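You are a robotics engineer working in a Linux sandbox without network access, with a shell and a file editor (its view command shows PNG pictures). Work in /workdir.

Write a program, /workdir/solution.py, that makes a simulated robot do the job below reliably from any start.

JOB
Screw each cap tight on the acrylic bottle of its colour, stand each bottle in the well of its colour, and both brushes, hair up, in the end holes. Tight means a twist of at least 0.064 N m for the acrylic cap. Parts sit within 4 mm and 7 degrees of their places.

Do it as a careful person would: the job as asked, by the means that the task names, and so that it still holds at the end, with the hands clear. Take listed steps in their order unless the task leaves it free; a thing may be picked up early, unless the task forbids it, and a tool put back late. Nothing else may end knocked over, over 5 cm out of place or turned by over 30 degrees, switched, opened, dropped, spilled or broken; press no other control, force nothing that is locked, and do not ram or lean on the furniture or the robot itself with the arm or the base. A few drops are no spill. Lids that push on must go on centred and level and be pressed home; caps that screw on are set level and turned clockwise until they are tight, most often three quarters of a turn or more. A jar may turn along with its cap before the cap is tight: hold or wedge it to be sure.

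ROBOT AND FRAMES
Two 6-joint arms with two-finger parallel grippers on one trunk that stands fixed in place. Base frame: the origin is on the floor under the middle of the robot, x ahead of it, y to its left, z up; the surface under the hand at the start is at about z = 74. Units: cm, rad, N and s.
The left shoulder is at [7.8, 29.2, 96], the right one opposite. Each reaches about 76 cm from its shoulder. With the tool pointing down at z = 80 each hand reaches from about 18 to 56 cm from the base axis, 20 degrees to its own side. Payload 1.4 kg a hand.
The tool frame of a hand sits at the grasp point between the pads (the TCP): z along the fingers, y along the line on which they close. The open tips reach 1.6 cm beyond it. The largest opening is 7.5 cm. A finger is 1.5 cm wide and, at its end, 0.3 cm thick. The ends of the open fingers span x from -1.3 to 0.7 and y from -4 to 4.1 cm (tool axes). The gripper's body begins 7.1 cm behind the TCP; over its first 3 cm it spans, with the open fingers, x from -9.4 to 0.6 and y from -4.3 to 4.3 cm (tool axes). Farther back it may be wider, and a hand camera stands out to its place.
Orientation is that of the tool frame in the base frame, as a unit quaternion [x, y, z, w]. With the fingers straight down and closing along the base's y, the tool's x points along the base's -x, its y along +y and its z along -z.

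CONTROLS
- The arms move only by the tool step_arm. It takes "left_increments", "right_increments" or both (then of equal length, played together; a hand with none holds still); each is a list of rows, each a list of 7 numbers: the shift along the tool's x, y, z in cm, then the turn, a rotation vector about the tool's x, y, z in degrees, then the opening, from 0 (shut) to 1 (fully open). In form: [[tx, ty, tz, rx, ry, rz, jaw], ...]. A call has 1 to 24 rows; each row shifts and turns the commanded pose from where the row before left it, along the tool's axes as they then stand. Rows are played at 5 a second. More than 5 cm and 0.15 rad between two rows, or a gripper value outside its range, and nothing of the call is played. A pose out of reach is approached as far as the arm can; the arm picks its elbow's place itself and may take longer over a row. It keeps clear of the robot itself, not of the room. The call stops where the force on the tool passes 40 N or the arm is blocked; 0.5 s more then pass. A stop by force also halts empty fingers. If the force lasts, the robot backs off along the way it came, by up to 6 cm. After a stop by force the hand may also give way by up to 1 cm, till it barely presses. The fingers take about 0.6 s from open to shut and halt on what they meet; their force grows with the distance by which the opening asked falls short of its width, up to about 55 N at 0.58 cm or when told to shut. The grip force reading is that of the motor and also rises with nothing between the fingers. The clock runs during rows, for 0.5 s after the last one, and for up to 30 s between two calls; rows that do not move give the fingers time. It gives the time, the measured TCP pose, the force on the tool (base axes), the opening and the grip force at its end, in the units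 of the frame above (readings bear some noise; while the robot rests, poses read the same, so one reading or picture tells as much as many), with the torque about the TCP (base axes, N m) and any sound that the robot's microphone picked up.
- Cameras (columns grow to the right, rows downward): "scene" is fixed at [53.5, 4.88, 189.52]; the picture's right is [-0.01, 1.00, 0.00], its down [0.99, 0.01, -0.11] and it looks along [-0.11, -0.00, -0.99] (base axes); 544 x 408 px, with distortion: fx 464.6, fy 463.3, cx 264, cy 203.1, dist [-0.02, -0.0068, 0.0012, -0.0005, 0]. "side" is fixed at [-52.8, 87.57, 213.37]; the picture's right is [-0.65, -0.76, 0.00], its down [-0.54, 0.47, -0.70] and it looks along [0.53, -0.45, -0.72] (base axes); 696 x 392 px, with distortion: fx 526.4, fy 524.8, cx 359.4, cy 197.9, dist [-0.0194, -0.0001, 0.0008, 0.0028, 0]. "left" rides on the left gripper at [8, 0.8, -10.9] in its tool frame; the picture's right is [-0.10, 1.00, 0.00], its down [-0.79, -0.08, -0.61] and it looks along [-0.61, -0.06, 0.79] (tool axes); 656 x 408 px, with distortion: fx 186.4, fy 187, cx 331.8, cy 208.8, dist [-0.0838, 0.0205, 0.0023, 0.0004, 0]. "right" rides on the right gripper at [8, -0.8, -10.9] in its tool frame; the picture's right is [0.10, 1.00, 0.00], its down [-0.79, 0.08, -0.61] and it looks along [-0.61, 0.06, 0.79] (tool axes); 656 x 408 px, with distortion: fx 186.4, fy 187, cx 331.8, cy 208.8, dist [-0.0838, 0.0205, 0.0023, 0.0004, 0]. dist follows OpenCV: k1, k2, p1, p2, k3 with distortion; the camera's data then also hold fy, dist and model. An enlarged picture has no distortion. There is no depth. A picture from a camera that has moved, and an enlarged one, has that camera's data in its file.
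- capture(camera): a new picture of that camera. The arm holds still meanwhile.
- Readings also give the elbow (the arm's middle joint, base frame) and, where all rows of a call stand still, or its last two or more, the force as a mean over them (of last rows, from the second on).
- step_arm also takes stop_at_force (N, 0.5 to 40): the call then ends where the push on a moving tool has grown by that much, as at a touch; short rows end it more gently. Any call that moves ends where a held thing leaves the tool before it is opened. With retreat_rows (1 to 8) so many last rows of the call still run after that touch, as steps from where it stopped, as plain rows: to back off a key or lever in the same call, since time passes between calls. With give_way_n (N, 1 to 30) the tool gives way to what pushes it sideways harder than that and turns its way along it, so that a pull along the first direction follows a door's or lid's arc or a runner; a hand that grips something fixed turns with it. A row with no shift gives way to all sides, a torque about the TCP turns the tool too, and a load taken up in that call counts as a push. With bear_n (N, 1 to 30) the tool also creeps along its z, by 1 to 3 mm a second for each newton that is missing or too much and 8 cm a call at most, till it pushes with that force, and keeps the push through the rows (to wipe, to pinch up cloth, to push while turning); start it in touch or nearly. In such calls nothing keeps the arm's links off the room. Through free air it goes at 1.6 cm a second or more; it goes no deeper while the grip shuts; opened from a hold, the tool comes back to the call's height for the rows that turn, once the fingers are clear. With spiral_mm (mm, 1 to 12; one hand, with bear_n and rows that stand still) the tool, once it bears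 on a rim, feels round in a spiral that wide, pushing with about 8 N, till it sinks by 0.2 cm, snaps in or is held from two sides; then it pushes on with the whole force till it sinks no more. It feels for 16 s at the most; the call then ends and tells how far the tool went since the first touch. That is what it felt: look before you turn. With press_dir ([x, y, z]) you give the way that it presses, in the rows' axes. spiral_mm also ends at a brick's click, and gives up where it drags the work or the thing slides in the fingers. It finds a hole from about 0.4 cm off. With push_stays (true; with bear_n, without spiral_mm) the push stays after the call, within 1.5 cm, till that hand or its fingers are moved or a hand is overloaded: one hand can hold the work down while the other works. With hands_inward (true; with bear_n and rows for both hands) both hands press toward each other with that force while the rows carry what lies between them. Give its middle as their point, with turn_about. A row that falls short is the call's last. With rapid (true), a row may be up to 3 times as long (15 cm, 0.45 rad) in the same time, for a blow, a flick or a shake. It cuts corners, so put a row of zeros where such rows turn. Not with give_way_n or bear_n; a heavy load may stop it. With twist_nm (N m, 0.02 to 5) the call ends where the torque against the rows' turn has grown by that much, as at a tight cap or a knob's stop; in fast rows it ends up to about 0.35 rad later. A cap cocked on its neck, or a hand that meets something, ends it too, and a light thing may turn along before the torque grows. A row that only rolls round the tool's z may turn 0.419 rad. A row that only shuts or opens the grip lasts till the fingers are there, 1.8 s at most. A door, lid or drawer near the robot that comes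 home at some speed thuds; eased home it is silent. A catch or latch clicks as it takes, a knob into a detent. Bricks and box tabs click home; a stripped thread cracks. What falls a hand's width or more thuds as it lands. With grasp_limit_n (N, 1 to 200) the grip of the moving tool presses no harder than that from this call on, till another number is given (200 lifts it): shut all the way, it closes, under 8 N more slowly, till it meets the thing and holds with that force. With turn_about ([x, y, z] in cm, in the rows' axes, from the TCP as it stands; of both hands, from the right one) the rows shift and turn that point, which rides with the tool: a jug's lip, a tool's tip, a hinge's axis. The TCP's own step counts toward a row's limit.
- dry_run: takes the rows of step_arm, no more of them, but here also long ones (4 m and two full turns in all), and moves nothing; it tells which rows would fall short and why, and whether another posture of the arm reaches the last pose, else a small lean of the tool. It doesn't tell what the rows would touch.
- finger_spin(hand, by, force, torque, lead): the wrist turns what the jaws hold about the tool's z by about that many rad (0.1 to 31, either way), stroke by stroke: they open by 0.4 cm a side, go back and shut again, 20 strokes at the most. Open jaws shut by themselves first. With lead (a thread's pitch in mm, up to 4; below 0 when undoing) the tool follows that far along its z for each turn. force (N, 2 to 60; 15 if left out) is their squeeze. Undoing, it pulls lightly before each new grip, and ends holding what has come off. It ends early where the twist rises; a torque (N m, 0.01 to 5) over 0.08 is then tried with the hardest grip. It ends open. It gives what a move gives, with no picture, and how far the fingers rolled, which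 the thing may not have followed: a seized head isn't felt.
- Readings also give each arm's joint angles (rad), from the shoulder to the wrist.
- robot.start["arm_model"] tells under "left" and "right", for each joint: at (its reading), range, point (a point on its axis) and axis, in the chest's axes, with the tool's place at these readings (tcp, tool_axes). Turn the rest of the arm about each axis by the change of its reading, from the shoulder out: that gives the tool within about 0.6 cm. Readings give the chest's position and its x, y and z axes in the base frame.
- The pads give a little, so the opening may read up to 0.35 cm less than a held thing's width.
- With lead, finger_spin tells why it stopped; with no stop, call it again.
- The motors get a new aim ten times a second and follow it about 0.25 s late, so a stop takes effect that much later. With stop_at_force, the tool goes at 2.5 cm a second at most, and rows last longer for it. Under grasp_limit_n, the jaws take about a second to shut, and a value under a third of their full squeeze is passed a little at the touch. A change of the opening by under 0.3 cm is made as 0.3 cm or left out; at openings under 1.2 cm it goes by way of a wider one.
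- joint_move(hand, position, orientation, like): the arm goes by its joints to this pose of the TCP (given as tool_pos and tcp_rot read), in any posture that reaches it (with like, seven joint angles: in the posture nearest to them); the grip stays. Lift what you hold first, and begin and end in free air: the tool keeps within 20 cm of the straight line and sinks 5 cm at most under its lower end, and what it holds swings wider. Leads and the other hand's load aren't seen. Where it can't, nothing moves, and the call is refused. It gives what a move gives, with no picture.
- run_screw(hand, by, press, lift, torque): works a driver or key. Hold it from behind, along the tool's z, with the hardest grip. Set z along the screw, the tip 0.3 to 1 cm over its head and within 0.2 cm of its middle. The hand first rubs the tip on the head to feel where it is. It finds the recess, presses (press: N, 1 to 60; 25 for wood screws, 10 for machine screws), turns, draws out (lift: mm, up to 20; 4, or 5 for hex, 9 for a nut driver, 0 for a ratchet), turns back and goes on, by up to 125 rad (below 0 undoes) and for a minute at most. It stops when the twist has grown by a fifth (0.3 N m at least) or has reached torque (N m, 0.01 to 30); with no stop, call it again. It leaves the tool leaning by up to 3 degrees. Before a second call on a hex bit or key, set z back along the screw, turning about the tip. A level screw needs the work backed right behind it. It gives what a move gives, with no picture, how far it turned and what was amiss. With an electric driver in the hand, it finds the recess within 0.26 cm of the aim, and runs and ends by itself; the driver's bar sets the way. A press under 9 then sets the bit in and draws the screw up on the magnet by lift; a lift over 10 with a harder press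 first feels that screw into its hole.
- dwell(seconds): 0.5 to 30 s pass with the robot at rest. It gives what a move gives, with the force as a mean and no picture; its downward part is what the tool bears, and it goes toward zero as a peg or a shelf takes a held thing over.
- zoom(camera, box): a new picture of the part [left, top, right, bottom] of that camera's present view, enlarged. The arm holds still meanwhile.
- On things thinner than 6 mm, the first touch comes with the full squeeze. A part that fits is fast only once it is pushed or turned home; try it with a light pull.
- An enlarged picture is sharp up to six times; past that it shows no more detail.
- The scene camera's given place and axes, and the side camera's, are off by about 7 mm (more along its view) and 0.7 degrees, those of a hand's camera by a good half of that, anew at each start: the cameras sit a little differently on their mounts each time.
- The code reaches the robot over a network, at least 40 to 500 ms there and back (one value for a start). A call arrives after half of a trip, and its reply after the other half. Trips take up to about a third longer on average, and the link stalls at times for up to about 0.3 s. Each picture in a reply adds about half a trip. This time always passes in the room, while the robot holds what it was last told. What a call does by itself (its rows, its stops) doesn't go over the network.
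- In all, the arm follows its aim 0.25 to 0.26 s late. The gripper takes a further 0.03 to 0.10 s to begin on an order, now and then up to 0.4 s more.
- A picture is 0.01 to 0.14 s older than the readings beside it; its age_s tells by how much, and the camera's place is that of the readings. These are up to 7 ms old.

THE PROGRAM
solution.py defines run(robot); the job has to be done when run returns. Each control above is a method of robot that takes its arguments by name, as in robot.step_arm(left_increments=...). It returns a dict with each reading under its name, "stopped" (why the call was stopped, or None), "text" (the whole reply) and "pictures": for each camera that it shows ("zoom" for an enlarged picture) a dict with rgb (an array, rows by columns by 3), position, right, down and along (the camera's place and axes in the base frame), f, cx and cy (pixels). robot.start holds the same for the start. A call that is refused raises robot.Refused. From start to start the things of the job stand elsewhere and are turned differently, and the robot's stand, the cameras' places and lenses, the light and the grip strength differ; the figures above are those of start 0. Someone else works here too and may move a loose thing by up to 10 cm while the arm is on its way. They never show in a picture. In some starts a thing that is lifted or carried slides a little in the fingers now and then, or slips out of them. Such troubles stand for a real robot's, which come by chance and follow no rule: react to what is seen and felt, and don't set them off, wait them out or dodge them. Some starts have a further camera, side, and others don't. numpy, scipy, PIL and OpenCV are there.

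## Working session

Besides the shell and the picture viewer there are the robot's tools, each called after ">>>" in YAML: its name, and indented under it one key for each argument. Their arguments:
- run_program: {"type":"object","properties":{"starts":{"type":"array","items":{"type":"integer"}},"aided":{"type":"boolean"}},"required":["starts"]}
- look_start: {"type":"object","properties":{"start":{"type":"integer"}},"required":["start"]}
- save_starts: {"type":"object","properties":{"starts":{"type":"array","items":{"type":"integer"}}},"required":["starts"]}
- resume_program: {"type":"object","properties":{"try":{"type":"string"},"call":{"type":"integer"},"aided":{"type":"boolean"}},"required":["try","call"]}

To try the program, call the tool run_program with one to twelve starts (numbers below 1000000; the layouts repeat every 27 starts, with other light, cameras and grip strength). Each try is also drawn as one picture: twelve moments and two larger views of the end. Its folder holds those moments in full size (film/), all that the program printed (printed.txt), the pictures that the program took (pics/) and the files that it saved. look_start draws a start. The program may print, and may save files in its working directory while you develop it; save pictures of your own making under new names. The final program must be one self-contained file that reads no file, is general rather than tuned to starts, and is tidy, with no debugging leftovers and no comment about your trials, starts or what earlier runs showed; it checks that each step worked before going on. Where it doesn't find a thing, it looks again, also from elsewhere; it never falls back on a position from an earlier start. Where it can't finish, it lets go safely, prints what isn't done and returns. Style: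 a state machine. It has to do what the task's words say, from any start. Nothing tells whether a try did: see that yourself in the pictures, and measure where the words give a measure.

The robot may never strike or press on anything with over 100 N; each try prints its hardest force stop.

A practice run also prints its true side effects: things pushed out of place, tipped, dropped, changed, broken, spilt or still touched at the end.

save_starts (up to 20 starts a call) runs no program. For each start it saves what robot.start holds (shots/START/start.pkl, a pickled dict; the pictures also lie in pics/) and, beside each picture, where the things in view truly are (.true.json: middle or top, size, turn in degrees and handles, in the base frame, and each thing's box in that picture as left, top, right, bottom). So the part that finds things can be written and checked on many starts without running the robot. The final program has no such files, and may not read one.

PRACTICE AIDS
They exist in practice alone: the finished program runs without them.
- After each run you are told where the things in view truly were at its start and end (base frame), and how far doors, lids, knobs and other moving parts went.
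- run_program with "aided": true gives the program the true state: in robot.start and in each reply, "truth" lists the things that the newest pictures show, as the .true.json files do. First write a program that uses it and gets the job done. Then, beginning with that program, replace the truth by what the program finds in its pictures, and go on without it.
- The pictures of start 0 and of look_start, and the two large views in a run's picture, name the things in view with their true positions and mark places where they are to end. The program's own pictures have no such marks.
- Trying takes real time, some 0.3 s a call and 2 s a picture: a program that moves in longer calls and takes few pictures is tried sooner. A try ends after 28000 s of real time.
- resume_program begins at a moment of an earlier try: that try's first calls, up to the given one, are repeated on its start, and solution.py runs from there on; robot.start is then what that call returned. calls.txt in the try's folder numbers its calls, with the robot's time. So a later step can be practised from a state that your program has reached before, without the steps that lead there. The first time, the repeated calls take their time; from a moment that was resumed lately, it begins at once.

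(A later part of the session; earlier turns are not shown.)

```bash
cd /workdir; cat parts/85_eyes* parts/95_job*
```

```text
# ----------------------------------------------------------------- looking

STAND_COUNT = 130                       # edge points that make a view of the whole stand trustworthy


class Surveyor:
    """Moves the hands through free air, and uses the cameras to keep the scene up to date."""

    def __init__(self, robot):
        self.arms = [Arm(robot, name) for name in ("left", "right")]
        self.scene, self.overhead = Scene(self.arms), Camera(robot, "scene")
        self.rng = np.random.default_rng(0)
        self.located = {arm: [] for arm in self.arms}       # views that each arm's errors are learnt from

    def other(self, arm):
        return self.arms[arm is self.arms[0]]

    def travel(self, arm, goals, stride=3.0):
        """Go to the first of some sets of joint angles to which there is a way."""
        for goal in np.atleast_2d(goals)[:8]:
            path = route(self.scene, arm, goal)
            if path is not None:
                return arm.follow(path, stride)
        raise Trouble(f"no free way for the {arm.name} arm")

    def park(self, arm):
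        if not arm.parked:
            self.travel(arm, PARKED)
            arm.parked = True

    def park_both(self):
        for arm in sorted(self.arms, key=lambda arm: -arm.side * arm.pose()[0][1]):
            self.park(arm)

    def move(self, arm, goals, stride=3.0):
        """Travel with the other hand out of the way."""
        self.park(self.other(arm))
        if arm.parked:
            arm.anchor()                # a stop of the other arm resets this one's commanded pose, too
        self.travel(arm, goals, stride)

    def look_at(self, points, distances, earlier):
        """A picture of the points by the nearer hand, from another side than earlier ones; None if out of reach."""
        target = points.mean(0)
        arm = min(self.arms, key=lambda arm: norm(target - arm_root(arm.side)))
        q, eyes = viewpoints(self.scene, arm, target, distances, 0.55, self.rng)
        if not len(q):
            return None
        rays = unit(eyes - target)
        others = [unit(view.place - target) for view in earlier if view.shows(view.project(target))]
        novelty = np.min([np.full(len(q), 0.7)] + [angle_between(rays, other) for other in others], axis=0)
        self.move(arm, q[np.argsort(0.12 * norm(q - arm.q) - 0.6 * rays[:, 2] - novelty)])
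        return self.look_from(arm, points)

    def look_from(self, arm, points):
        """A picture by a hand's camera, whose pose is corrected by the landmarks in it."""
        view = arm.camera.look(points)
        if locate_camera(self.scene, view, (0.012, 0.35), self.rng):
            self.located[arm].append(view)
        return view

    def look_down(self, points):
        """A picture by the overhead camera, with the arms masked."""
        view = self.overhead.look(points)
        for arm in self.arms:
            joints = np.vstack([*forward(arm.side, arm.q)[2], arm.camera.pose_at(arm.q)[0]])
            view.hide(np.vstack([np.linspace(a, b, 9) for a, b in zip(joints, joints[1:])]), 6.5)
        return view

    def watch(self, arm, points):
        """A picture of the points by the other, parked hand, with the working arm masked."""
        view = self.other(arm).camera.look(points)
        centres, radii = arm.balls(arm.q, arm.gap)
        view.hide(centres, radii + 0.2)
        return view

    def stands_in_view(self, look):
        """Poses at which pictures show the stand, each with its picture."""
        for candidate in stand_candidates(look(np.stack(grid([20, 70], [-45, 45], BOARD_Z), 1))):
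            view = look(candidate.corners(3))
            stand = fit_stand(candidate, view, [], 0.8, self.rng)
            if stand:
                yield stand, view

    def find_stand(self):
        """Look for the stand on its board from above and, failing that, with each hand."""
        scene = self.scene
        for arm in [None] + self.arms:
            if arm:
                self.move(arm, backward(arm.side, np.array([30, 12 * arm.side, 112]), tool_axes(-0.3 * arm.side, 0.8)))
            for scene.stand, view in self.stands_in_view(arm.camera.look if arm else self.look_down):
                scene.lay_board()
                if locate_camera(scene, view, (0.012, 0.7), self.rng) > STAND_COUNT:
                    if not arm:
                        self.overhead.adopt(view)
                    return
            scene.stand = scene.board = None
        raise Trouble("the stand is not to be found")

    def follow_stand(self):
        """Find the stand anew if it has been moved on its board."""
        view = self.look_down(self.scene.stand.corners(3))
        if not fit_stand(self.scene.stand, view, self.scene.clutter(), 0.3, self.rng):
            self.scene.stand = next(self.stands_in_view(self.look_down), [self.scene.stand])[0]

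    def calibrate(self, arm):
        """Learn an arm's errors from pictures of the stand in many postures."""
        stand, postures = self.scene.stand, []
        views = self.located[arm] = []
        arm.errors = arm.USUAL_ERRORS
        for _ in range(16):
            target = stand.at([0, self.rng.uniform(-4, 4), DECK_HEIGHT])
            q, eyes = viewpoints(self.scene, arm, target, (21, 30), 0.6, self.rng)
            q = q[stand.local(eyes)[:, 0] < 4]
            if not len(q):
                continue
            apart = norm((q[:, None] - postures) * [2, 1, 1, 1, 1.5, 0.7]).min(1) if postures else -norm(q - q.mean(0))
            self.move(arm, q[np.argsort(-apart)])
            postures.append(arm.q)
            view = arm.camera.look(stand.corners(4 if len(views) < 2 else 2))
            if locate_camera(self.scene, view, (0.015, 0.4) if views else (0.05, 1.5), self.rng) > STAND_COUNT:
                views.append(view)
                if arm.calibrate(views) < 2.5 and len(views) >= 8:
                    return
        raise Trouble(f"the {arm.name} hand's camera doesn't make out the stand")

    def sweep(self):
        """Pictures of the board and the table round it, from above and by both hands."""
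        scene, views = self.scene, []
        self.park_both()
        self.follow_stand()
        for arm in self.arms:
            self.look_from(arm, scene.stand.corners(2))
        tiles = [self.look_down(scene.on_board([x - 14, x + 14], [y - 16, y + 16], BOARD_Z))
                 for x, y in zip(*grid([-10, 10], [-42, -14, 14, 42]))]
        for view in tiles:
            locate_camera(scene, view, (0.002, 0.15), self.rng)
        for y, x in zip(*grid([-42, -21, 0, 21, 42], [-9, 9])):
            view = self.look_at(scene.on_board([x - 13, x + 13], [y - 13, y + 13], BOARD_Z + 2), (26, 33), views)
            views += [view] if view else []
        return tiles + views

    def survey(self, views=()):
        """Check all known things and look for the others; where a spot stays unclear, from nearer by."""
        scene, views = self.scene, list(views) + self.sweep()
        for arm in self.arms:
            self.located[arm] = self.located[arm][:8] + self.located[arm][8:][-16:]
            arm.calibrate(self.located[arm])
        review(scene, views, self.rng)
        for spot in search(scene, views, self.rng, False)[:6]:
            if scene.missing() and scene.room_at(spot) > 1.5:
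                near = []
                for _ in range(3):
                    near += filter(None, [self.look_at(cube(spot, 7), (20, 26), near)])
                search(scene, near, self.rng, True)
        if scene.missing():
            search(scene, views, self.rng, True)
# ----------------------------------------------------------- state machine

MOST_STEPS, MOST_SEARCHES, MOST_SETBACKS = 300, 3, 12


class State(Enum):
    START, SURVEY, CHOOSE, PICK, PLACE, TIGHTEN, RECOVER, VERIFY, FINISH, DONE = range(10)


class Job:
    """Each state is a method of the same name that gives the next state."""

    def __init__(self, robot):
        self.worker = Worker(robot)
        self.scene, self.state = self.worker.scene, State.START
        self.early_views = []               # pictures from before the first survey
        self.subject = None                 # the thing that is being worked on
        self.transfer, self.origin, self.turning = None, None, None
        self.searches = 0                   # surveys since anything was last moved
        self.setbacks = 0                   # troubles since a step last went well
        self.unloadings = 0                 # tries to get rid of what was last picked up

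    def run(self):
        steps = 0
        while self.state is not State.DONE:
            steps += 1
            if steps > MOST_STEPS or self.setbacks > MOST_SETBACKS:
                self.state = State.FINISH
            try:
                self.state = getattr(self, self.state.name.lower())()
            except Exception as trouble:        # whatever went wrong, the hands have to be freed
                print(f"{self.state.name}: {trouble}")
                self.setbacks += 1
                if self.subject:
                    self.subject.failures += 1
                self.state, self.subject = State.DONE if self.state is State.FINISH else State.RECOVER, None
        for line in self.undone() or ["All caps are tight, and all bottles and brushes stand in their places."]:
            print(line)

    def start(self):
        worker = self.worker
        for arm in worker.arms:
            arm.anchor()
        worker.park_both()
        self.scene.stand = self.scene.board = None
        worker.find_stand()
        for arm in worker.arms[::-1]:
            worker.calibrate(arm)
        self.early_views = [view for views in worker.located.values() for view in views]
        self.scene.hues = self.scene.stand.hues(self.early_views)
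        return State.SURVEY

    def survey(self):
        self.searches += 1
        views, self.early_views = self.early_views, []
        self.worker.survey(views)
        self.scene.lay_rests()
        return State.SURVEY if self.scene.missing() and self.searches < MOST_SEARCHES else State.CHOOSE

    def choose(self):
        """Caps come first, then the wells, then the brushes; what can't be done now is passed over."""
        scene, usable, self.subject = self.scene, self.scene.usable(), None
        bottles = [bottle for bottle in scene.bottles if bottle in usable]
        loose = [bottle for bottle in bottles if bottle.capping and bottle.shape is not BOTTLE]
        for bottle in loose:
            self.turning = next(iter(turners(scene, bottle, [bottle])), None)
            if self.turning:
                self.subject = bottle
                return State.TIGHTEN
        pairs = [(bottle, scene.caps[bottle.paint]) for bottle in bottles
                 if bottle in loose or scene.caps[bottle.paint] in usable]
        homeless = [thing for thing in usable if not thing.capping and not scene.is_home(thing)]
        for plan, cases in ((toward_capping, pairs),
                            (toward_home, [[thing] for thing in homeless if thing.shape is CAPPED]),
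                            (toward_home, [[thing] for thing in homeless if thing.shape is BRUSH])):
            transfers = chain((plan(scene, *case) for case in cases), (make_room(scene, plan, case) for case in cases))
            self.transfer = next(filter(None, transfers), None)
            if self.transfer:
                self.subject, self.origin = self.transfer.thing, replace(self.transfer.thing)
                return State.PICK
        return State.VERIFY

    def pick(self):
        self.searches = self.unloadings = 0
        self.worker.pick(self.transfer)
        return State.PLACE

    def place(self):
        transfer = self.transfer
        self.worker.place(transfer.arm, transfer.thing, [(transfer.goal, 0.0)], transfer.onto)
        self.setbacks = 0
        return State.CHOOSE

    def tighten(self):
        self.searches = 0
        self.worker.tighten(self.subject, *self.turning)
        self.setbacks = 0
        return State.CHOOSE

    def recover(self):
        self.unloadings += 1
        self.free_hands(self.unloadings < 4)
        return State.START if self.scene.hues is None else State.SURVEY

    def free_hands(self, with_care):
        """Set down what a hand still holds, and take the open fingers away from whatever they are at."""
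        worker, origin = self.worker, self.origin
        for arm in [arm for arm in worker.arms if not arm.parked]:
            arm.anchor()
            if arm.load is not None and arm.gap > 0.5 and with_care:
                places = [*chain(*stopovers(self.scene, origin, origin.middle)), (origin.righted(), 1.0)]
                worker.place(arm, self.transfer.thing, places)
            elif arm.load is not None and arm.gap > 0.5:
                worker.put_down_here(arm)
            elif arm.opening == 0:
                worker.let_go(arm)

    def verify(self):
        views, stand = [], self.scene.stand
        for y in (-10, 10, 0):
            views += filter(None, [self.worker.look_at(cube(stand.at([0, y, 7]), 10), (27, 34), views)])
        review(self.scene, views, self.worker.rng)
        return State.SURVEY if self.undone() and self.searches < MOST_SEARCHES else State.FINISH

    def finish(self):
        self.free_hands(False)
        self.worker.park_both()
        return State.DONE

    def undone(self):
        scene = self.scene
        lines = [f"Not done: the cap on {bottle} is not tight." for bottle in scene.bottles
                 if bottle.shape is not CAPPED or bottle.capping]
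        return lines + [f"Not done: {thing} is not in its place." for thing in scene.bottles + scene.brushes
                        if not scene.is_home(thing)]


def run(robot):
    Job(robot).run()
```

```bash
cd /workdir; cat parts/90_hands*; ls dev; cat dev/build.sh dev/go.sh
```

```text
# ------------------------------------------------------------------ skills

BODY_FORCE, HARDEST_GRIP = 25, 200      # N
SEATING_PUSH = 6
TAPS = (0.15, -0.15, 0)                 # cm beside the measured middle of a neck at which a cap is tried
RIM_BIASES = (0.1, 0.35, -0.2, 0.6)     # cm toward the camera at which a well or a hole is tried
TURNING_PUSH, HARDEST_PUSH = 27, 33     # N; the push wedges a bottle on the board, so that it doesn't turn along
TWIST = 0.068                           # N m at which a stroke ends
PITCH = 0.3                             # cm that a cap sinks in one turn
THREAD = 2 * np.pi * (CAP_SET - CAP_TIGHT) / PITCH
SLACKS = np.array([0.001, 0.3])         # cm by which a hand's own view, and the other hand's, may be off
TCP = np.zeros(3)


class Worker(Surveyor):
    """Takes things, sets them down and turns caps, checking each step by camera and by feel."""

    def come_over(self, arm, q, place):
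        """Take a hand high above joint angles, and check that the things round a place are still there."""
        way = rise(arm, q, CEILING)
        if way is None:
            raise Trouble(f"the {arm.name} arm can't come down there")
        self.move(arm, way[-1])
        view = arm.camera.look(np.vstack([cube(place, 11), cube(arm.pose()[0], 3)]))
        for thing in self.scene.things():
            if thing.middle is not None and norm(thing.middle - place) < 24:
                sighting = refit(self.scene, thing, [view], self.rng, arm.load_solids())
                if sighting and sighting.is_absent():
                    thing.middle = None
                    raise Trouble(f"{thing} is no longer where it was")
        return view

    def inspect(self, arm, thing, view=None, shapes=None):
        """Measure a resting thing from close by; where that shows too little, with the other hand's help."""
        views = [view or arm.camera.look(thing.corners(1))]
        solids, guess = self.scene.solids([thing]) + arm.load_solids(), self.scene.settled(thing)
        for shift, watched in ((0.25, False), (0.8, False), (0.25, True)):
            views += [self.watch(arm, thing.corners(1))] if watched else []
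            sighting = max((fit_thing(guess.shaped(shape), views, solids, resting_spread(guess, shift), self.rng,
                                      slack=SLACKS[:len(views)]) for shape in shapes or thing.looks()),
                           key=Sighting.merit)
            if sighting.fits():
                return thing.update(sighting.thing)
        thing.middle = None
        raise Trouble(f"{thing} is not to be seen where it should be")

    def inspect_load(self, arm, view):
        """Measure how a thing lies in the fingers; gives how far its ends have slid, or None if it isn't made out."""
        before, pose, load = arm.load, arm.pose(), arm.carried()
        for views in ([view, self.watch(arm, load.corners(1))], [view]):
            firm, loose = (fit_thing(load, views, self.scene.solids(), spread, self.rng, pose[1][:, 1], SLACKS[:len(views)])
                           for spread in ((0.06, 0.1, 0.1, 0.008, 0.015), (0.1, 0.5, 0.6, 0.02, 0.2)))
            has_slid = loose.fit.share() > firm.fit.share() + 0.08 and loose.fit.count() > firm.fit.count()
            best = loose if has_slid else firm
            if best.fits():
                arm.load = best.thing.seen_from(*pose)
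                return norm(arm.load.at([0, before.shape.length]) - before.at([0, before.shape.length])).max()
        return None

    def approach(self, arm, tcp, axes, thing, width):
        """Bring the open jaws to just short of a grasp."""
        q = arm.joints(tcp - BACK_OFF * axes[:, 2], axes)
        self.come_over(arm, q, thing.middle)
        arm.grip(width + JAW_ROOM)
        self.move(arm, q, 2.0)

    def close_on(self, arm, tcp, axes, thing, width):
        if arm.settle(arm.glide(tcp, axes, 0.8), 0.09, TCP) > 0.45:
            arm.glide(tcp - BACK_OFF * axes[:, 2], axes)
            raise Trouble(f"the fingers don't get round {thing}")
        arm.grip(0, BODY_FORCE if width == BODY_GRIP[2] else HARDEST_GRIP)
        if abs(arm.gap + 0.1 - width) > 0.4:
            raise Trouble(f"the fingers have missed {thing}")

    def pick(self, transfer):
        arm, thing = transfer.arm, transfer.thing
        tcp, axes = arm.pose(transfer.pick)
        self.approach(arm, tcp, axes, thing, transfer.width)
        for _ in range(3):
            self.inspect(arm, thing)
            planned, (tcp, axes) = tcp, pose_to_hold(thing.righted(), transfer.held, axes)
            if clearance(arm, arm.joints(tcp, axes), arm.gap, self.scene.obstacles(arm, [thing])) < -0.15:
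                raise Trouble(f"there is no room for the fingers at {thing}")
            if norm(tcp - planned) < 0.35:
                break
            arm.glide(tcp - BACK_OFF * axes[:, 2], axes)
        self.close_on(arm, tcp, axes, thing, transfer.width)
        held = thing.seen_from(*arm.pose())
        arm.load = replace(held, middle=held.middle * [1, 0, 1], axis=unit(held.axis * [1, 0, 1]))
        thing.middle = None

    def hover(self, goal):
        """The height above a goal at which a load leaves a clear view of it."""
        return max(self.scene.depth_of(goal) + 1.6, 4.2)

    def bring(self, arm, goals):
        """Carry the load to a little above the handiest of some goals; gives that goal."""
        for _ in range(4):
            goal, q = handiest(self.scene, arm, goals)
            tcp, axes = arm.pose(q)
            above = arm.joints(tcp + self.hover(goal) * UP, axes)
            if (self.inspect_load(arm, self.come_over(arm, above, goal.middle)) or 0) < 0.5:
                self.move(arm, above, 2.0)
                return goal
        raise Trouble(f"{arm.load} keeps sliding in the fingers")

    def sight_home(self, arm, foot, view):
        """Where a well or a hole lies as against the load, in the hand's own view or else in the other hand's."""
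        scene, load = self.scene, arm.carried()
        stand = fit_stand(scene.stand, view, scene.clutter() + load.solids(), 0.25, self.rng)
        if stand:
            return stand.at(scene.stand.local(foot))
        view = self.watch(arm, np.vstack([load.corners(1), cube(foot, 8)]))
        if locate_camera(scene, view, (0.004, 0.2), self.rng):
            sighting = fit_thing(load, [view], scene.solids(), (0.2, 0.2, 0.2, 0.005, 0.005), self.rng)
            if sighting.fits():
                return foot - (sighting.thing.at(0) - load.at(0))
        raise Trouble("the stand is not to be seen where it should be")

    def line_up(self, arm, goal, onto=None):
        """Measure the load and its goal in one picture, with one just over the other; gives the tool's goal."""
        scene = self.scene
        for _ in range(4):
            target = onto.corners(0.5) if onto else cube(goal.at(scene.depth_of(goal)), 5 * scene.is_home(goal))
            view, seen = arm.camera.look(np.vstack([arm.carried().corners(0.8), target])), goal
            if self.inspect_load(arm, view) is None and (onto or scene.is_home(goal)):
                raise Trouble(f"{arm.load} is not to be seen in the fingers")
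            if onto:
                self.inspect(arm, onto, view, [BOTTLE])
                seen = goal.put(onto.at(CAP_SET))
            elif scene.is_home(goal):
                seen = goal.put(self.sight_home(arm, goal.at(0), view))
            tcp, axes = pose_to_hold(seen, arm.load, arm.pose()[1])
            if norm((arm.carried().at(0) - seen.at(0))[:2]) < 0.4:
                return tcp, axes
            arm.settle(arm.glide(tcp + self.hover(goal) * UP, axes), 0.15, arm.load.at(0))
        raise Trouble(f"{arm.load} can't be lined up with its place")

    def poise(self, arm, tcp, axes, depth):
        """Bring the load to rest just over the rim of its place."""
        arm.settle(arm.glide(tcp + (depth + 0.35) * UP, axes, 0.6), 0.07 if depth else 0.2, arm.load.at(0))

    def sink(self, arm, tcp, axes, depth):
        """Go down step by step, with a push where the load sticks; gives the height that is left."""
        for height in np.linspace(depth + 0.35, -0.12, int(depth / 0.8) + 2)[1:]:
            for push in (0, SEATING_PUSH):
                arm.glide(tcp + height * UP, axes, 0.4, push)
                left = arm.pose()[0][2] - tcp[2]
                if left < height + 0.35:
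                    break
            else:
                break
        return left

    def lower(self, arm, goal):
        """Take the load down to its goal; if it stays on a rim, lift it and try a little to one side."""
        depth = self.scene.depth_of(goal)
        for bias in RIM_BIASES:
            tcp, axes = self.line_up(arm, goal)
            tcp = tcp + bias * (depth > 0) * unit(axes @ TOWARD_CAMERA * [1, 1, 0])
            self.poise(arm, tcp, axes, depth)
            if self.sink(arm, tcp, axes, depth) < max(depth - 3, 0.5):
                return
            arm.glide(tcp + self.hover(goal) * UP, axes)
        raise Trouble(f"{arm.load} doesn't go into its place")

    def hangs_on(self, arm, bottle):
        """Whether a bottle has come up with the cap in the hand."""
        cap = arm.carried()
        poses = [bottle, bottle.put(cap.at(-CAP_SET), cap.axis)]
        points = np.vstack([thing.corners(0.5) for thing in (bottle, cap)])
        views = [arm.camera.look(points), self.watch(arm, points)]
        standing, hanging = (fit_thing(pose, views, self.scene.solids([bottle]) + cap.solids(),
                                       (0.1, 0.1, 0.08, 0.015, 0.015), self.rng, slack=SLACKS / 2) for pose in poses)
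        return hanging.fit.share() > 0.6 and hanging.merit() > standing.merit()

    def seat(self, arm, goal, bottle):
        """Tap the cap in the hand onto a bottle's neck, until a light pull shows that the thread has taken it."""
        bottle.capping, bottle.turned, depth = True, 0.0, self.scene.depth_of(goal)
        for attempt in range(5):
            tcp, axes = self.line_up(arm, goal, bottle)
            sideways = unit(axes[:, attempt % 2] * [1, 1, 0])
            for shift in TAPS:
                spot = tcp + shift * (1 + attempt // 2) * sideways
                self.poise(arm, spot, axes, depth)
                arm.glide(spot + 0.15 * UP, axes, 0.4)
                arm.glide(spot - 0.05 * attempt * UP, axes, 0.4, SEATING_PUSH)
            for lift in (1.5 * UP + 0.8 * axes[:, 1], self.hover(goal) * UP):
                arm.glide(tcp + 1.1 * UP, axes, 0.6)
                arm.glide(tcp + lift, axes, 0.6)
                if self.hangs_on(arm, bottle):
                    arm.glide(tcp + 0.8 * UP, axes, 0.6)
                    arm.glide(tcp - 0.1 * UP, axes, 0.4)
                    return bottle.update(bottle.shaped(LOOSE))
        bottle.capping = False
        raise Trouble(f"{arm.load} doesn't take on its bottle")

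    def let_go(self, arm):
        """Open the fingers a little and draw them back."""
        tcp, axes = arm.pose()
        arm.load = None
        arm.grip(arm.gap + RELEASE_ROOM)
        arm.glide(tcp - BACK_OFF * axes[:, 2], axes)

    def place(self, arm, thing, goals, onto=None):
        goal = self.bring(arm, goals)
        if onto:
            self.seat(arm, goal, onto)
        else:
            self.lower(arm, goal)
            thing.update(goal.righted())
        self.let_go(arm)
        self.inspect(arm, onto or thing, shapes=onto and SCREWING)

    def put_down_here(self, arm):
        """Lower the load until it touches whatever lies under it, and let go."""
        tcp, axes = arm.pose()
        path = arm.joints(tcp - np.arange(0, 50, 0.2)[:, None] * UP, axes)
        path = path[np.cumprod(joint_room(path) > -0.01) > 0]
        free = np.cumprod(clearance(arm, path, arm.gap, self.scene.obstacles(arm), arm.load) > 0.3).sum()
        with suppress(Trouble):
            arm.follow(np.vstack([arm.q, path[:free]]), 0.8)
            arm.send(arm.aims_along(np.vstack([arm.q, path[free:free + 6]]), 0.15, 0.05, 0)[:24], stop_at_force=8)
        self.let_go(arm)

    def stroke(self, arm, tcp, arc, push):
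        """Press the gripped cap down and turn it along an arc; gives the angle and whether the twist ended it."""
        sinking = np.outer(np.arange(len(arc)) * TURNING_STEP * PITCH / (2 * np.pi), UP)
        path = arm.joints(tcp - sinking, arc)
        arm.follow(path[:1], push=push)
        stopped = arm.send(arm.aims_along(path, 2.0, 0.125, push), twist_nm=TWIST)
        if stopped and "torque" not in stopped:
            raise Trouble(f"the {arm.name} arm was stopped: {stopped}")
        angle = norm(to_vector(arm.pose()[1] @ arc[0].T))
        if not stopped:
            arm.follow(path[-1:])
        arm.grip(CAP_GRIP[2] + JAW_ROOM)
        if stopped:
            arm.anchor()
        arm.follow(arm.joints(tcp, arc[min(int(angle / TURNING_STEP), len(arc) - 1)::-1]))
        return angle, bool(stopped)

    def tighten(self, bottle, arm, arc):
        """Turn a cap stroke by stroke to the end of its thread, until the twist has ended the strokes repeatedly."""
        height, depth, width, _ = CAP_GRIP
        self.approach(arm, bottle.at(bottle.shape.rim + height + depth), arc[0], bottle, width)
        stops = 0
        while stops < (2 if bottle.turned > THREAD - 0.7 else 3) and bottle.turned < THREAD + 2.6:
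            self.inspect(arm, bottle, shapes=SCREWING)
            tcp, left = bottle.at(bottle.shape.rim + height + depth), THREAD - bottle.turned
            self.close_on(arm, tcp, arc[0], bottle, width)
            steps = 3 if stops else max(int(left / TURNING_STEP) + 2, 3)
            angle, stopped = self.stroke(arm, tcp, arc[:steps + 1], TURNING_PUSH if left > 0 else HARDEST_PUSH)
            bottle.turned += angle
            stops = stops + stopped if stopped or left < 0.7 else 0
        arm.glide(arm.pose()[0] + BACK_OFF * UP, arc[0])
        self.inspect(arm, bottle, shapes=SCREWING)
        if bottle.shape not in SCREWING[-2:]:
            bottle.turned = THREAD * (CAP_SET - bottle.shape.rim) / (CAP_SET - CAP_TIGHT)
            raise Trouble(f"the cap on {bottle} has not come down")
        bottle.update(bottle.shaped(CAPPED))
        bottle.capping = False
base.py
build.sh
cal0.pkl
ck_s0cal.pkl
ck_s6above.pkl
ck_s6cal.pkl
close0.pkl
close20.pkl
ed.py
exp1.py
exp10.py
exp11.py
exp12.py
exp2.py
exp3.py
exp4.py
exp5.py
exp6.py
exp7.py
exp8.py
exp9.py
fit0.py
fit1.py
fit2.py
go.sh
grid.py
harness.py
ld.py
lg.sh
lib.py
mk_close.py
mk_close2.py
mk_poses.py
mont.py
plan_all.sh
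poses.pkl
sm.sh
survey0.pkl
survey11.pkl
survey16.pkl
survey2.pkl
survey24.pkl
survey26.pkl
survey28.pkl
survey4.pkl
survey6.pkl
survey8.pkl
t_arm.py
t_b.py
t_b2.py
t_bar.py
t_bias.py
t_cal.py
t_chroma.py
t_dbg.py
t_drift.py
t_find.py
t_fitv.py
t_k.py
t_label.py
t_label2.py
t_label3.py
t_lock.py
t_model.py
t_model2.py
t_plan.py
t_prof.py
t_rec.py
t_refit.py
t_refit2.py
t_res.py
t_route.py
t_sends.py
t_show.py
t_stand.py
tile.py
trace.py
trace_cfg.py
truth.py
#!/bin/bash
# build.sh [extra files]: parts + extras -> solution.py ; parts -> dev/lib.py
cd /workdir
python3 - "$@" <<'P'
import sys,glob
src='\n\n\n'.join(open(f).read().strip('\n') for f in sorted(glob.glob('parts/*.py')))+'\n'
open('dev/lib.py','w').write(src)
open('solution.py','w').write(src+''.join('\n\n'+open(f).read() for f in sys.argv[1:]))
P
python3 -m py_compile solution.py
#!/bin/bash
# go.sh "python config line(s)": build with harness; e.g. go.sh "RESUME=('019_start2',80); MODES={None:'0b'}"
cd /workdir; python3 - "$1" <<'Q'
import sys
open('dev/trace_cfg.py','w').write(open('dev/trace.py').read().replace('#CONFIG',sys.argv[1]))
Q
dev/build.sh dev/harness.py dev/trace_cfg.py
```

```bash
cd /workdir; cat dev/harness.py dev/trace.py; cat dev/sm.sh dev/lg.sh; cat dev/ed.py dev/ld.py; cat dev/t_show.py dev/t_rec.py; ls runs | tail -20; df -h /workdir | tail -1
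```

```text
import pickle, time, traceback
np.set_printoptions(precision=2,suppress=True,linewidth=200)
_S1,_S2=SCREWING[1:3]
LOGF=open('log.txt','w')
def P(*a): print(*a,file=LOGF,flush=True)
class Counting:
    """robot wrapper that counts calls (for resume_program) """
    def __init__(s,robot,n=0): s.__dict__.update(r=robot,n=n,start=robot.start,Refused=robot.Refused,last=robot.start,t=robot.start['t'],truth=[])
    def __getattr__(s,k):
        f=getattr(s.r,k)
        def g(**kw):
            s.last=f(**kw); s.n+=1; s.t=s.last.get('t',s.t)
            if s.last.get('pictures') and s.last.get('truth') is not None: s.truth=s.last['truth']
            if s.last.get('stopped'): P('   [call %d %s stopped: %s]'%(s.n,k,s.last['stopped']))
            odd={k:v for k,v in s.last.items() if not k.startswith(('left_','right_','chest')) and 'joints allow' not in k and k not in ('stopped','text','t','pictures','truth')}
            if odd and k!='zoom': P('   [call %d %s]'%(s.n,str(odd)[:300]))
            return s.last
        return g
def dump(path,robot,obj):
    class Pk(pickle.Pickler):
        def persistent_id(s,o):
            if o is robot: return 'robot'
            if isinstance(o,type) and globals().get(o.__name__) is o: return 'cls:'+o.__name__
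            if isinstance(o,State): return 'state:'+o.name
            if isinstance(o,Shape): return next(('cls:'+k for k in ('CAP','BOTTLE','CAPPED','LOOSE','BRUSH','_S1','_S2') if globals()[k] is o),None)
        def reducer_override(s,o):
            if isinstance(o,View):
                return (object.__new__,(View,),{k:(None if k=='hidden' else v) for k,v in o.__dict__.items() if k not in ('edge_field','tint','softened','rgb')})
            return NotImplemented
    with open(path,'wb') as f: Pk(f).dump(obj)
def load_state(path,robot):
    class Up(pickle.Unpickler):
        def persistent_load(s,p): return robot if p=='robot' else State[p[6:]] if p[:6]=='state:' else globals()[p[4:]]
    return Up(open(path,'rb')).load()
RESUME=None
MODES={}
#CONFIG
_T0=time.process_time(); REC=[]
def _truth_of(thing,scene):
    """nearest true thing of that kind, in my frame"""
    R=_R[0]; st=[t for t in R.truth if t['name']=='paint stand']
    if st: _R[1]=Stand(*st[0]['centre'][:2],np.radians(st[0]['yaw']+90))
    if _R[1] is None or scene.stand is None: return None
    name={'cap':'acrylic cap','bottle':'acrylic bottle','brush':'shader brush'}[thing.shape.name]
    ref=thing.at(4.4) if name=='acrylic bottle' else thing.middle
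    C=[(scene.stand.at(_R[1].local(np.array(t['centre']))),t) for t in R.truth if t['name']==name]
    if not C: return None
    c,t=min(C,key=lambda x:norm(x[0]-ref)); return ref-c,t
def _err(thing,scene):
    x=_truth_of(thing,scene)
    return '' if x is None else 'err %s tilt %.1f/%s'%(x[0],np.degrees(thing.tilt()),x[1]['tilt'])
def _near(name,p):
    C=[t for t in _R[0].truth if t['name']==name]
    if not C or _R[1] is None: return None
    p=_R[1].at(_J[0].scene.stand.local(p)); t=min(C,key=lambda t:norm(t['centre']-p)); return t['centre'],t['yaw'],t['tilt']
_R=[None,None]; _J=[None]
def wrap(cls,name,before=None,after=None):
    f=getattr(cls,name) if isinstance(cls,type) else globals()[name]
    def g(*a,**k):
        if before: before(*a,**k)
        r=f(*a,**k)
        if after: after(r,*a,**k)
        return r
    if isinstance(cls,type): setattr(cls,name,g)
    else: globals()[name]=g
def slim(v):
    w=object.__new__(View); w.__dict__.update({k:x for k,x in v.__dict__.items() if k not in('rgb','hidden','edge_field','tint','softened')}); return w
def _look(view,cam,points):
    view.call=_R[0].n
    if isinstance(cam,HandCamera): view.hand=(cam.arm.pose(),cam.arm.gap)
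wrap(Camera,'look',after=_look)
_deep=[0]
def _fit(r,thing,views,solids,spread,rng=None,side=None,slack=0.001):
    if _J[0].state.name not in('SURVEY','VERIFY'):
        REC.append(dict(thing=replace(thing),views=[slim(v) for v in views],solids=solids,spread=spread,side=side,slack=slack,out=r.thing,share=r.fit.share(),truth=_truth_of(r.thing,_J[0].scene)))
        if np.min(slack)<.01: P('      fit #%d %s L%.2f sp %.2f share %.2f n %s paint %.2f d %s %s'%(views[0].call,thing.shape.name,thing.shape.length,spread[1],r.fit.share(),'+'.join('%d/%d'%x for x in zip(r.fit.matched,r.fit.shown)),r.painted,r.thing.middle-thing.middle,_err(r.thing,_J[0].scene)))
        elif r.is_absent(): P('      ABSENT #%d %s share %.2f n %d paint %.2f'%(views[0].call,thing,r.fit.share(),r.fit.count(),r.painted))
wrap(None,'fit_thing',after=_fit)
wrap(None,'fit_stand',after=lambda r,stand,view,*a: P('      stand #%d'%view.call,r and (r.origin-stand.origin,round(np.degrees(r.yaw-stand.yaw),2))))
wrap(Arm,'settle',after=lambda r,a,q,tol,pt: P('      settle %.2f/%.2f n%d'%(a.miss(q,pt),tol,_R[0].n)))
wrap(Arm,'calibrate',after=lambda r,a,v: len(v)>=8 and P('   cal',a.name,len(v),'%.2f'%r,np.degrees(a.errors[:6]),a.errors[6:9],np.degrees(a.errors[9:14]),a.errors[14:17]))
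SENDS=[]
def _send(r,a,aims,**o):
    import sys
    names=[]; f=sys._getframe()
    while f:
        if f.f_code.co_name not in('g','_send','run','<module>','_run_code'): names.append(f.f_code.co_name)
        f=f.f_back
    SENDS.append(dict(n=_R[0].n,t=_R[0].t,side=a.side,aims=np.array(aims),q=a.q,force=a.force,moment=_R[0].last[a.name+'_moment'],gap=a.gap,where=names[:5],stopped=r,errors=a.errors))
wrap(Arm,'send',after=_send)
def _glide(r,a,tcp,axes,stride=1.0,push=0.0):
    if stride==0.4: P('      down push %d: off %s F %s'%(push,a.pose()[0]-tcp,a.force))
wrap(Arm,'glide',after=_glide)
wrap(Worker,'close_on',after=lambda r,w,a,tcp,axes,th,width: P('      closed gap %.2f off %s'%(a.gap,a.pose()[0]-tcp)))
wrap(Worker,'inspect_load',after=lambda r,w,a,v: P('    load',a.load.middle,a.load.axis,'slid',r and round(r,2)))
wrap(Worker,'stroke',after=lambda r,w,a,tcp,arc,push: P('    stroke %.0f of %d stopped %s'%(np.degrees(r[0]),10*len(arc)-10,r[1]),_near('acrylic cap',tcp),_near('acrylic bottle',tcp)))
wrap(Worker,'hangs_on',after=lambda r,w,a,b: P('    hangs',r,_near('acrylic bottle',b.middle)))
def _placed(r,w,arm,thing,goals,onto=None):
    t=onto or thing
    P('    placed',t,t.at(0),'home' if w.scene.is_home(t) else '',_near({'cap':'acrylic cap','bottle':'acrylic bottle','brush':'shader brush'}[thing.shape.name],t.middle),onto and _near('acrylic bottle',t.middle))
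wrap(Worker,'place',after=_placed)
def _survey(r,job):
    for t in job.scene.things(): P('     ',t,t.shape.length,'MISSING' if t.middle is None else (t.middle,_err(t,job.scene)))
wrap(Job,'survey',after=_survey)
def _desc(t):
    tcp,ax=t.arm.pose(t.pick)
    return '%s %s cost %.2f lean %.0f held %.0f from %s -> %s %s%s'%(t.thing,t.arm.name,t.cost,np.degrees(np.arccos(-ax[2,2])),np.degrees(np.arctan2(t.held.axis[0],-t.held.axis[2])),t.thing.middle,t.goal.at(0),'LYING' if t.goal.tilt()>1 else '','ONTO' if t.onto else '')
def _state(name):
    f=getattr(Job,name)
    def g(job):
        R=_R[0]
        if name in('choose','survey') and job.scene.hues is not None: dump('ck_%d.pkl'%R.n,R,job)
        P('%s call %d t %.0f cpu %.0f'%(name.upper(),R.n,R.t,time.process_time()-_T0),_desc(job.transfer) if name=='pick' else job.subject if name=='tighten' else '')
        try: return f(job)
        except Exception as e:
            P('  !!! %r'%e, '' if isinstance(e,Trouble) else traceback.format_exc()); raise
    setattr(Job,name,g)
for _n in 'start survey choose pick place tighten recover verify finish'.split(): _state(_n)
import os
START=int(os.getcwd().split('start')[-1].split('_')[0])
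def _limit(job):
    m=MODES.get(START,MODES.get(None))
    if m is None or job.scene.hues is None: return
    sc=job.scene
    for t in sc.bottles+sc.caps+sc.brushes:
        want=('b' in m) if t.shape is BRUSH else str(t.paint) in m
        if not want: t.failures=99
    if all(sc.is_home(t) or t.failures>=MOST_FAILURES for t in sc.bottles+sc.brushes):
        if '+' in m:
            MODES[START]=None
            for t in sc.bottles+sc.caps+sc.brushes: t.failures%=99
        else: job.searches=9
wrap(Job,'choose',before=_limit)
def run(robot):
    R=_R[0]=Counting(robot,RESUME[1] if RESUME else 0)
    _J[0]=load_state('/workdir/runs/%s/ck_%d.pkl'%RESUME,R) if RESUME else Job(R)
    if RESUME: _J[0].early_views=[]
    try: _J[0].run()
    finally:
        dump('rec.pkl',R,REC); dump('sends.pkl',R,SENDS); print('calls',R.n,'t',R.t,'cpu %.0f'%(time.process_time()-_T0))
#!/bin/bash
# sm.sh runnumber: troubles and key events of each start
cd /workdir; for d in runs/$1_*; do echo "== $d picks $(grep -c '^PICK' $d/log.txt) surveys $(grep -c '^SURVEY' $d/log.txt) hangsF $(grep -c 'hangs False' $d/log.txt) pushes $(grep -c 'down push 6' $d/log.txt) slid: $(grep -oE 'slid [0-9.]+' $d/log.txt | awk '$2>0.45{printf "%s ",$2}') $(tail -n1 $d/printed.txt)"; awk '/^[A-Z]+ call/{c=$1" "$3} /!!!|heard|ABSENT|MISSING/{print "   "c": "$0}' $d/log.txt | cut -c1-${W:-150} | head -${N:-14}; done
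#!/bin/bash
# lg.sh run [from-call [to-call]] : compact log
awk -v a=${2:-0} -v b=${3:-99999} '/^[A-Z]+ call/{on=($3>=a && $3<b)} on' /workdir/runs/$1/log.txt | grep -v "^      the \|^      a brush\|^   cal " | cut -c1-${W:-170}
def sub(f,a,b,n=1):
    f='/workdir/'+f if not f.startswith('/') else f
    s=open(f).read(); assert s.count(a)>=1,(f,a); assert n==0 or s.count(a)==1,('ambiguous',f,a); open(f,'w').write(s.replace(a,b))
def between(f,a,b,new):
    f='/workdir/'+f; s=open(f).read(); i=s.index(a); j=len(s) if b is None else s.index(b,i); open(f,'w').write(s[:i]+new+s[j:])
import os; os.environ["OPENBLAS_NUM_THREADS"]="1"
import sys,pickle; sys.path.insert(0,'/workdir/dev')
import lib,__main__
from lib import *
lib._S1,lib._S2=SCREWING[1:3]
from tile import tile
np.set_printoptions(precision=2,suppress=True,linewidth=200)
def unpickle(f):
    class Up(pickle.Unpickler):
        def find_class(s,m,n): return getattr(lib,n) if hasattr(lib,n) and not m.startswith('numpy') else super().find_class(m,n)
        def persistent_load(s,p): return None if p=='robot' else lib.State[p[6:]] if p[:6]=='state:' else getattr(lib,p[4:])
    return Up(open(f,"rb")).load()
import json,glob
def pic(f):
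    j=json.load(open(f[:-4]+'.json')); j['rgb']=cv2.imread(f)[:,:,::-1].copy(); return j
from mont import load
from truth import truth
class FakeRobot:
    def __init__(s,st): s.start=st
def axis_of(t):
    y,k=np.radians(t['yaw']),np.radians(t['tilt']); return about(2,y)@about(0,k)@UP
def true_scene(s,T=None):
    T=T or truth(s); r=FakeRobot(load(s%27 if s>39 else s)); arms=[Arm(r,h) for h in('left','right')]; sc=Scene(arms)
    S=[t for t in T if t['name']=='paint stand'][0]; sc.stand=Stand(*S['centre'][:2],np.radians(S['yaw']+90)); sc.lay_board()
    for name,L in (('acrylic bottle',sc.bottles[::-1]),('acrylic cap',sc.caps[::-1]),('shader brush',sc.brushes)):
        for t,th in zip([t for t in T if t['name']==name],L): th.middle=np.array(t['centre'],float); th.axis=axis_of(t)
    return sc
def draw(v,pts,col=(0,255,0),im=None,use=None):
    im=v.rgb[:,:,::-1].copy() if im is None else im
    px=v.project(pts)
    for p in (px if use is None else px[use]): cv2.circle(im,tuple(np.clip(p,-1e4,1e4).round().astype(int)),1,col,-1)
    return im
def survey(s):
    """recorded survey of start s, and the true things in its frame"""
    D=unpickle(f'/workdir/dev/survey{s}.pkl'); st=D['stand']
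    for v in D['over']+D['sweep']+D['cal'][0]+D['cal'][1]:
        if v.hidden is not None: v.hidden=v.hidden.astype(np.float32)
    sc=true_scene(s); R=st.axes@sc.stand.axes.T
    for c in sc.caps:
        if c.tilt()>0.05:
            l=(c.middle-sc.board.centre)@sc.board.axes
            out=sc.board.axes@([np.sign(l[0]),0,0] if BOARD_HALF[0]-abs(l[0])<BOARD_HALF[1]-abs(l[1]) else [0,np.sign(l[1]),0])
            t=c.tilt(); c.axis=np.cos(t)*UP+np.sin(t)*out
    for t in sc.things(): t.middle=st.at(sc.stand.local(t.middle)); t.axis=R@t.axis
    sc.stand=st; sc.lay_board()
    D['true']=sc; return D
SURVEYS=[0,2,4,6,8,11,16,24,26,28]
import sys; sys.path.insert(0,'/workdir/dev')
from t_rec import *
# t_show.py run:call[:name] ... : best (or absent) fit per view
ims=[];labs=[]
for a in sys.argv[1:]:
    run,c,*name=a.split(':'); R=[r for r in records(run) if r['views'][0].call==int(c) and (not name or name[0] in str(r['thing']))]
    r=max(R,key=lambda r:r['share'])
    for v in r['views']:
        v=hydrate(run,v); ims.append(show(v,r['out'],r['solids'],size=330)); labs.append('%s %s %.2f %.0fpx'%(run[4:],c,r['share'],v.scale_at(r['out'].middle)))
    print(a,r['thing'].middle,r['out'].middle,r['truth'] and (r['truth'][0],r['truth'][1]['centre'],r['truth'][1]['tilt']))
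tile(ims,4,'view/a.png',labs)
import sys; sys.path.insert(0,'/workdir/dev')
from ld import *
def finger_mask(view):
    (tcp,axes),gap=view.hand
    mask=np.zeros(view.rgb.shape[:2],np.uint8)
    finger=np.array([(x,gap/2+y,z+0.05) for z,back,thick in FINGER for x in (back-0.1,FINGER_FRONT+0.1) for y in (-0.05,thick+0.15)])
    palm=np.stack(grid([-9.6,0.8],[-6,6],[-5.6,-8]),1)
    for part in (finger,finger*[1,-1,1],palm):
        cv2.fillConvexPoly(mask,cv2.convexHull(np.clip(view.project(tcp+part@axes.T),-2e4,2e4).astype(np.int32)),1)
    return mask.astype(np.float32)
_IDX={}
def picfile(run,v):
    if run not in _IDX: _IDX[run]=[(f[:-5]+'.png',json.load(open(f))) for f in sorted(glob.glob('/workdir/runs/%s/pics/*_zoom.json'%run))]
    return min(_IDX[run],key=lambda e:norm(e[1]['position']-v.stated_place)+10*norm(e[1]['along']-v.stated_axes[:,2])+abs(e[1]['f']-v.focal[0])+abs(e[1]['cx']-v.centre[0])+abs(e[1]['cy']-v.centre[1]))[0]
def hydrate(run,v):
    v.rgb=cv2.imread(picfile(run,v))[:,:,::-1].copy(); v.hidden=finger_mask(v) if hasattr(v,'hand') else None
    return v
def records(run): return unpickle('/workdir/runs/%s/rec.pkl'%run)
def show(v,th,solids=(),size=420,dots=True):
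    p,t,u=th.shape.outline(th.middle,th.axis,v.place); u=u&in_sight(p,v.place,[th]); p=p+label_shifts(th,v); px,n=project_edges(v,p,t)
    u=u&v.shows(px,4)&in_sight(p,v.place,solids); off,found=nearest_edges(v.softened,px,n,2.5)
    allp=v.project(p); c=(allp.min(0)+allp.max(0))/2; r=np.ptp(allp,axis=0).max()*.58
    M=np.array([[size/2/r,0,size/2-c[0]*size/2/r],[0,size/2/r,size/2-c[1]*size/2/r]])
    out=cv2.warpAffine(np.clip(v.rgb[:,:,::-1]*1.3,0,255).astype(np.uint8),M,(size,size),flags=cv2.INTER_CUBIC)
    if dots:
      for x,ok in zip(px[u],(found&(np.abs(off)<1.3))[u]): cv2.circle(out,tuple((M@np.append(x,1)).round().astype(int).clip(-999,999)),1 if ok else 2,(0,255,0) if ok else (0,0,255),-1)
    return out
if __name__=='__main__':
    run=sys.argv[1]; R=records(run); ims=[];labs=[]
    for c in map(int,sys.argv[2:]):
        rs=[r for r in R if r['views'][0].call==c and np.min(r['slack'])<.01]
        for name in sorted({r['thing'].shape.name for r in rs}):
            r=max([r for r in rs if r['thing'].shape.name==name],key=lambda r:r['share']); v=hydrate(run,r['views'][0])
            ims.append(show(v,r['out'],r['solids'])); labs.append('%d %.2f %.0fpx/cm'%(c,r['share'],v.scale_at(r['out'].middle)))
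    tile(ims,4,'view/a.png',labs)
023_start13
024_start1
024_start13
024_start2
024_start21
024_start26
024_start5
025_start26
026_start10
026_start12
026_start14
026_start15
026_start17
026_start18
026_start19
026_start20
026_start22
026_start23
026_start25
026_start3
/dev/vda        252G  5.2G   77G   7% /
```

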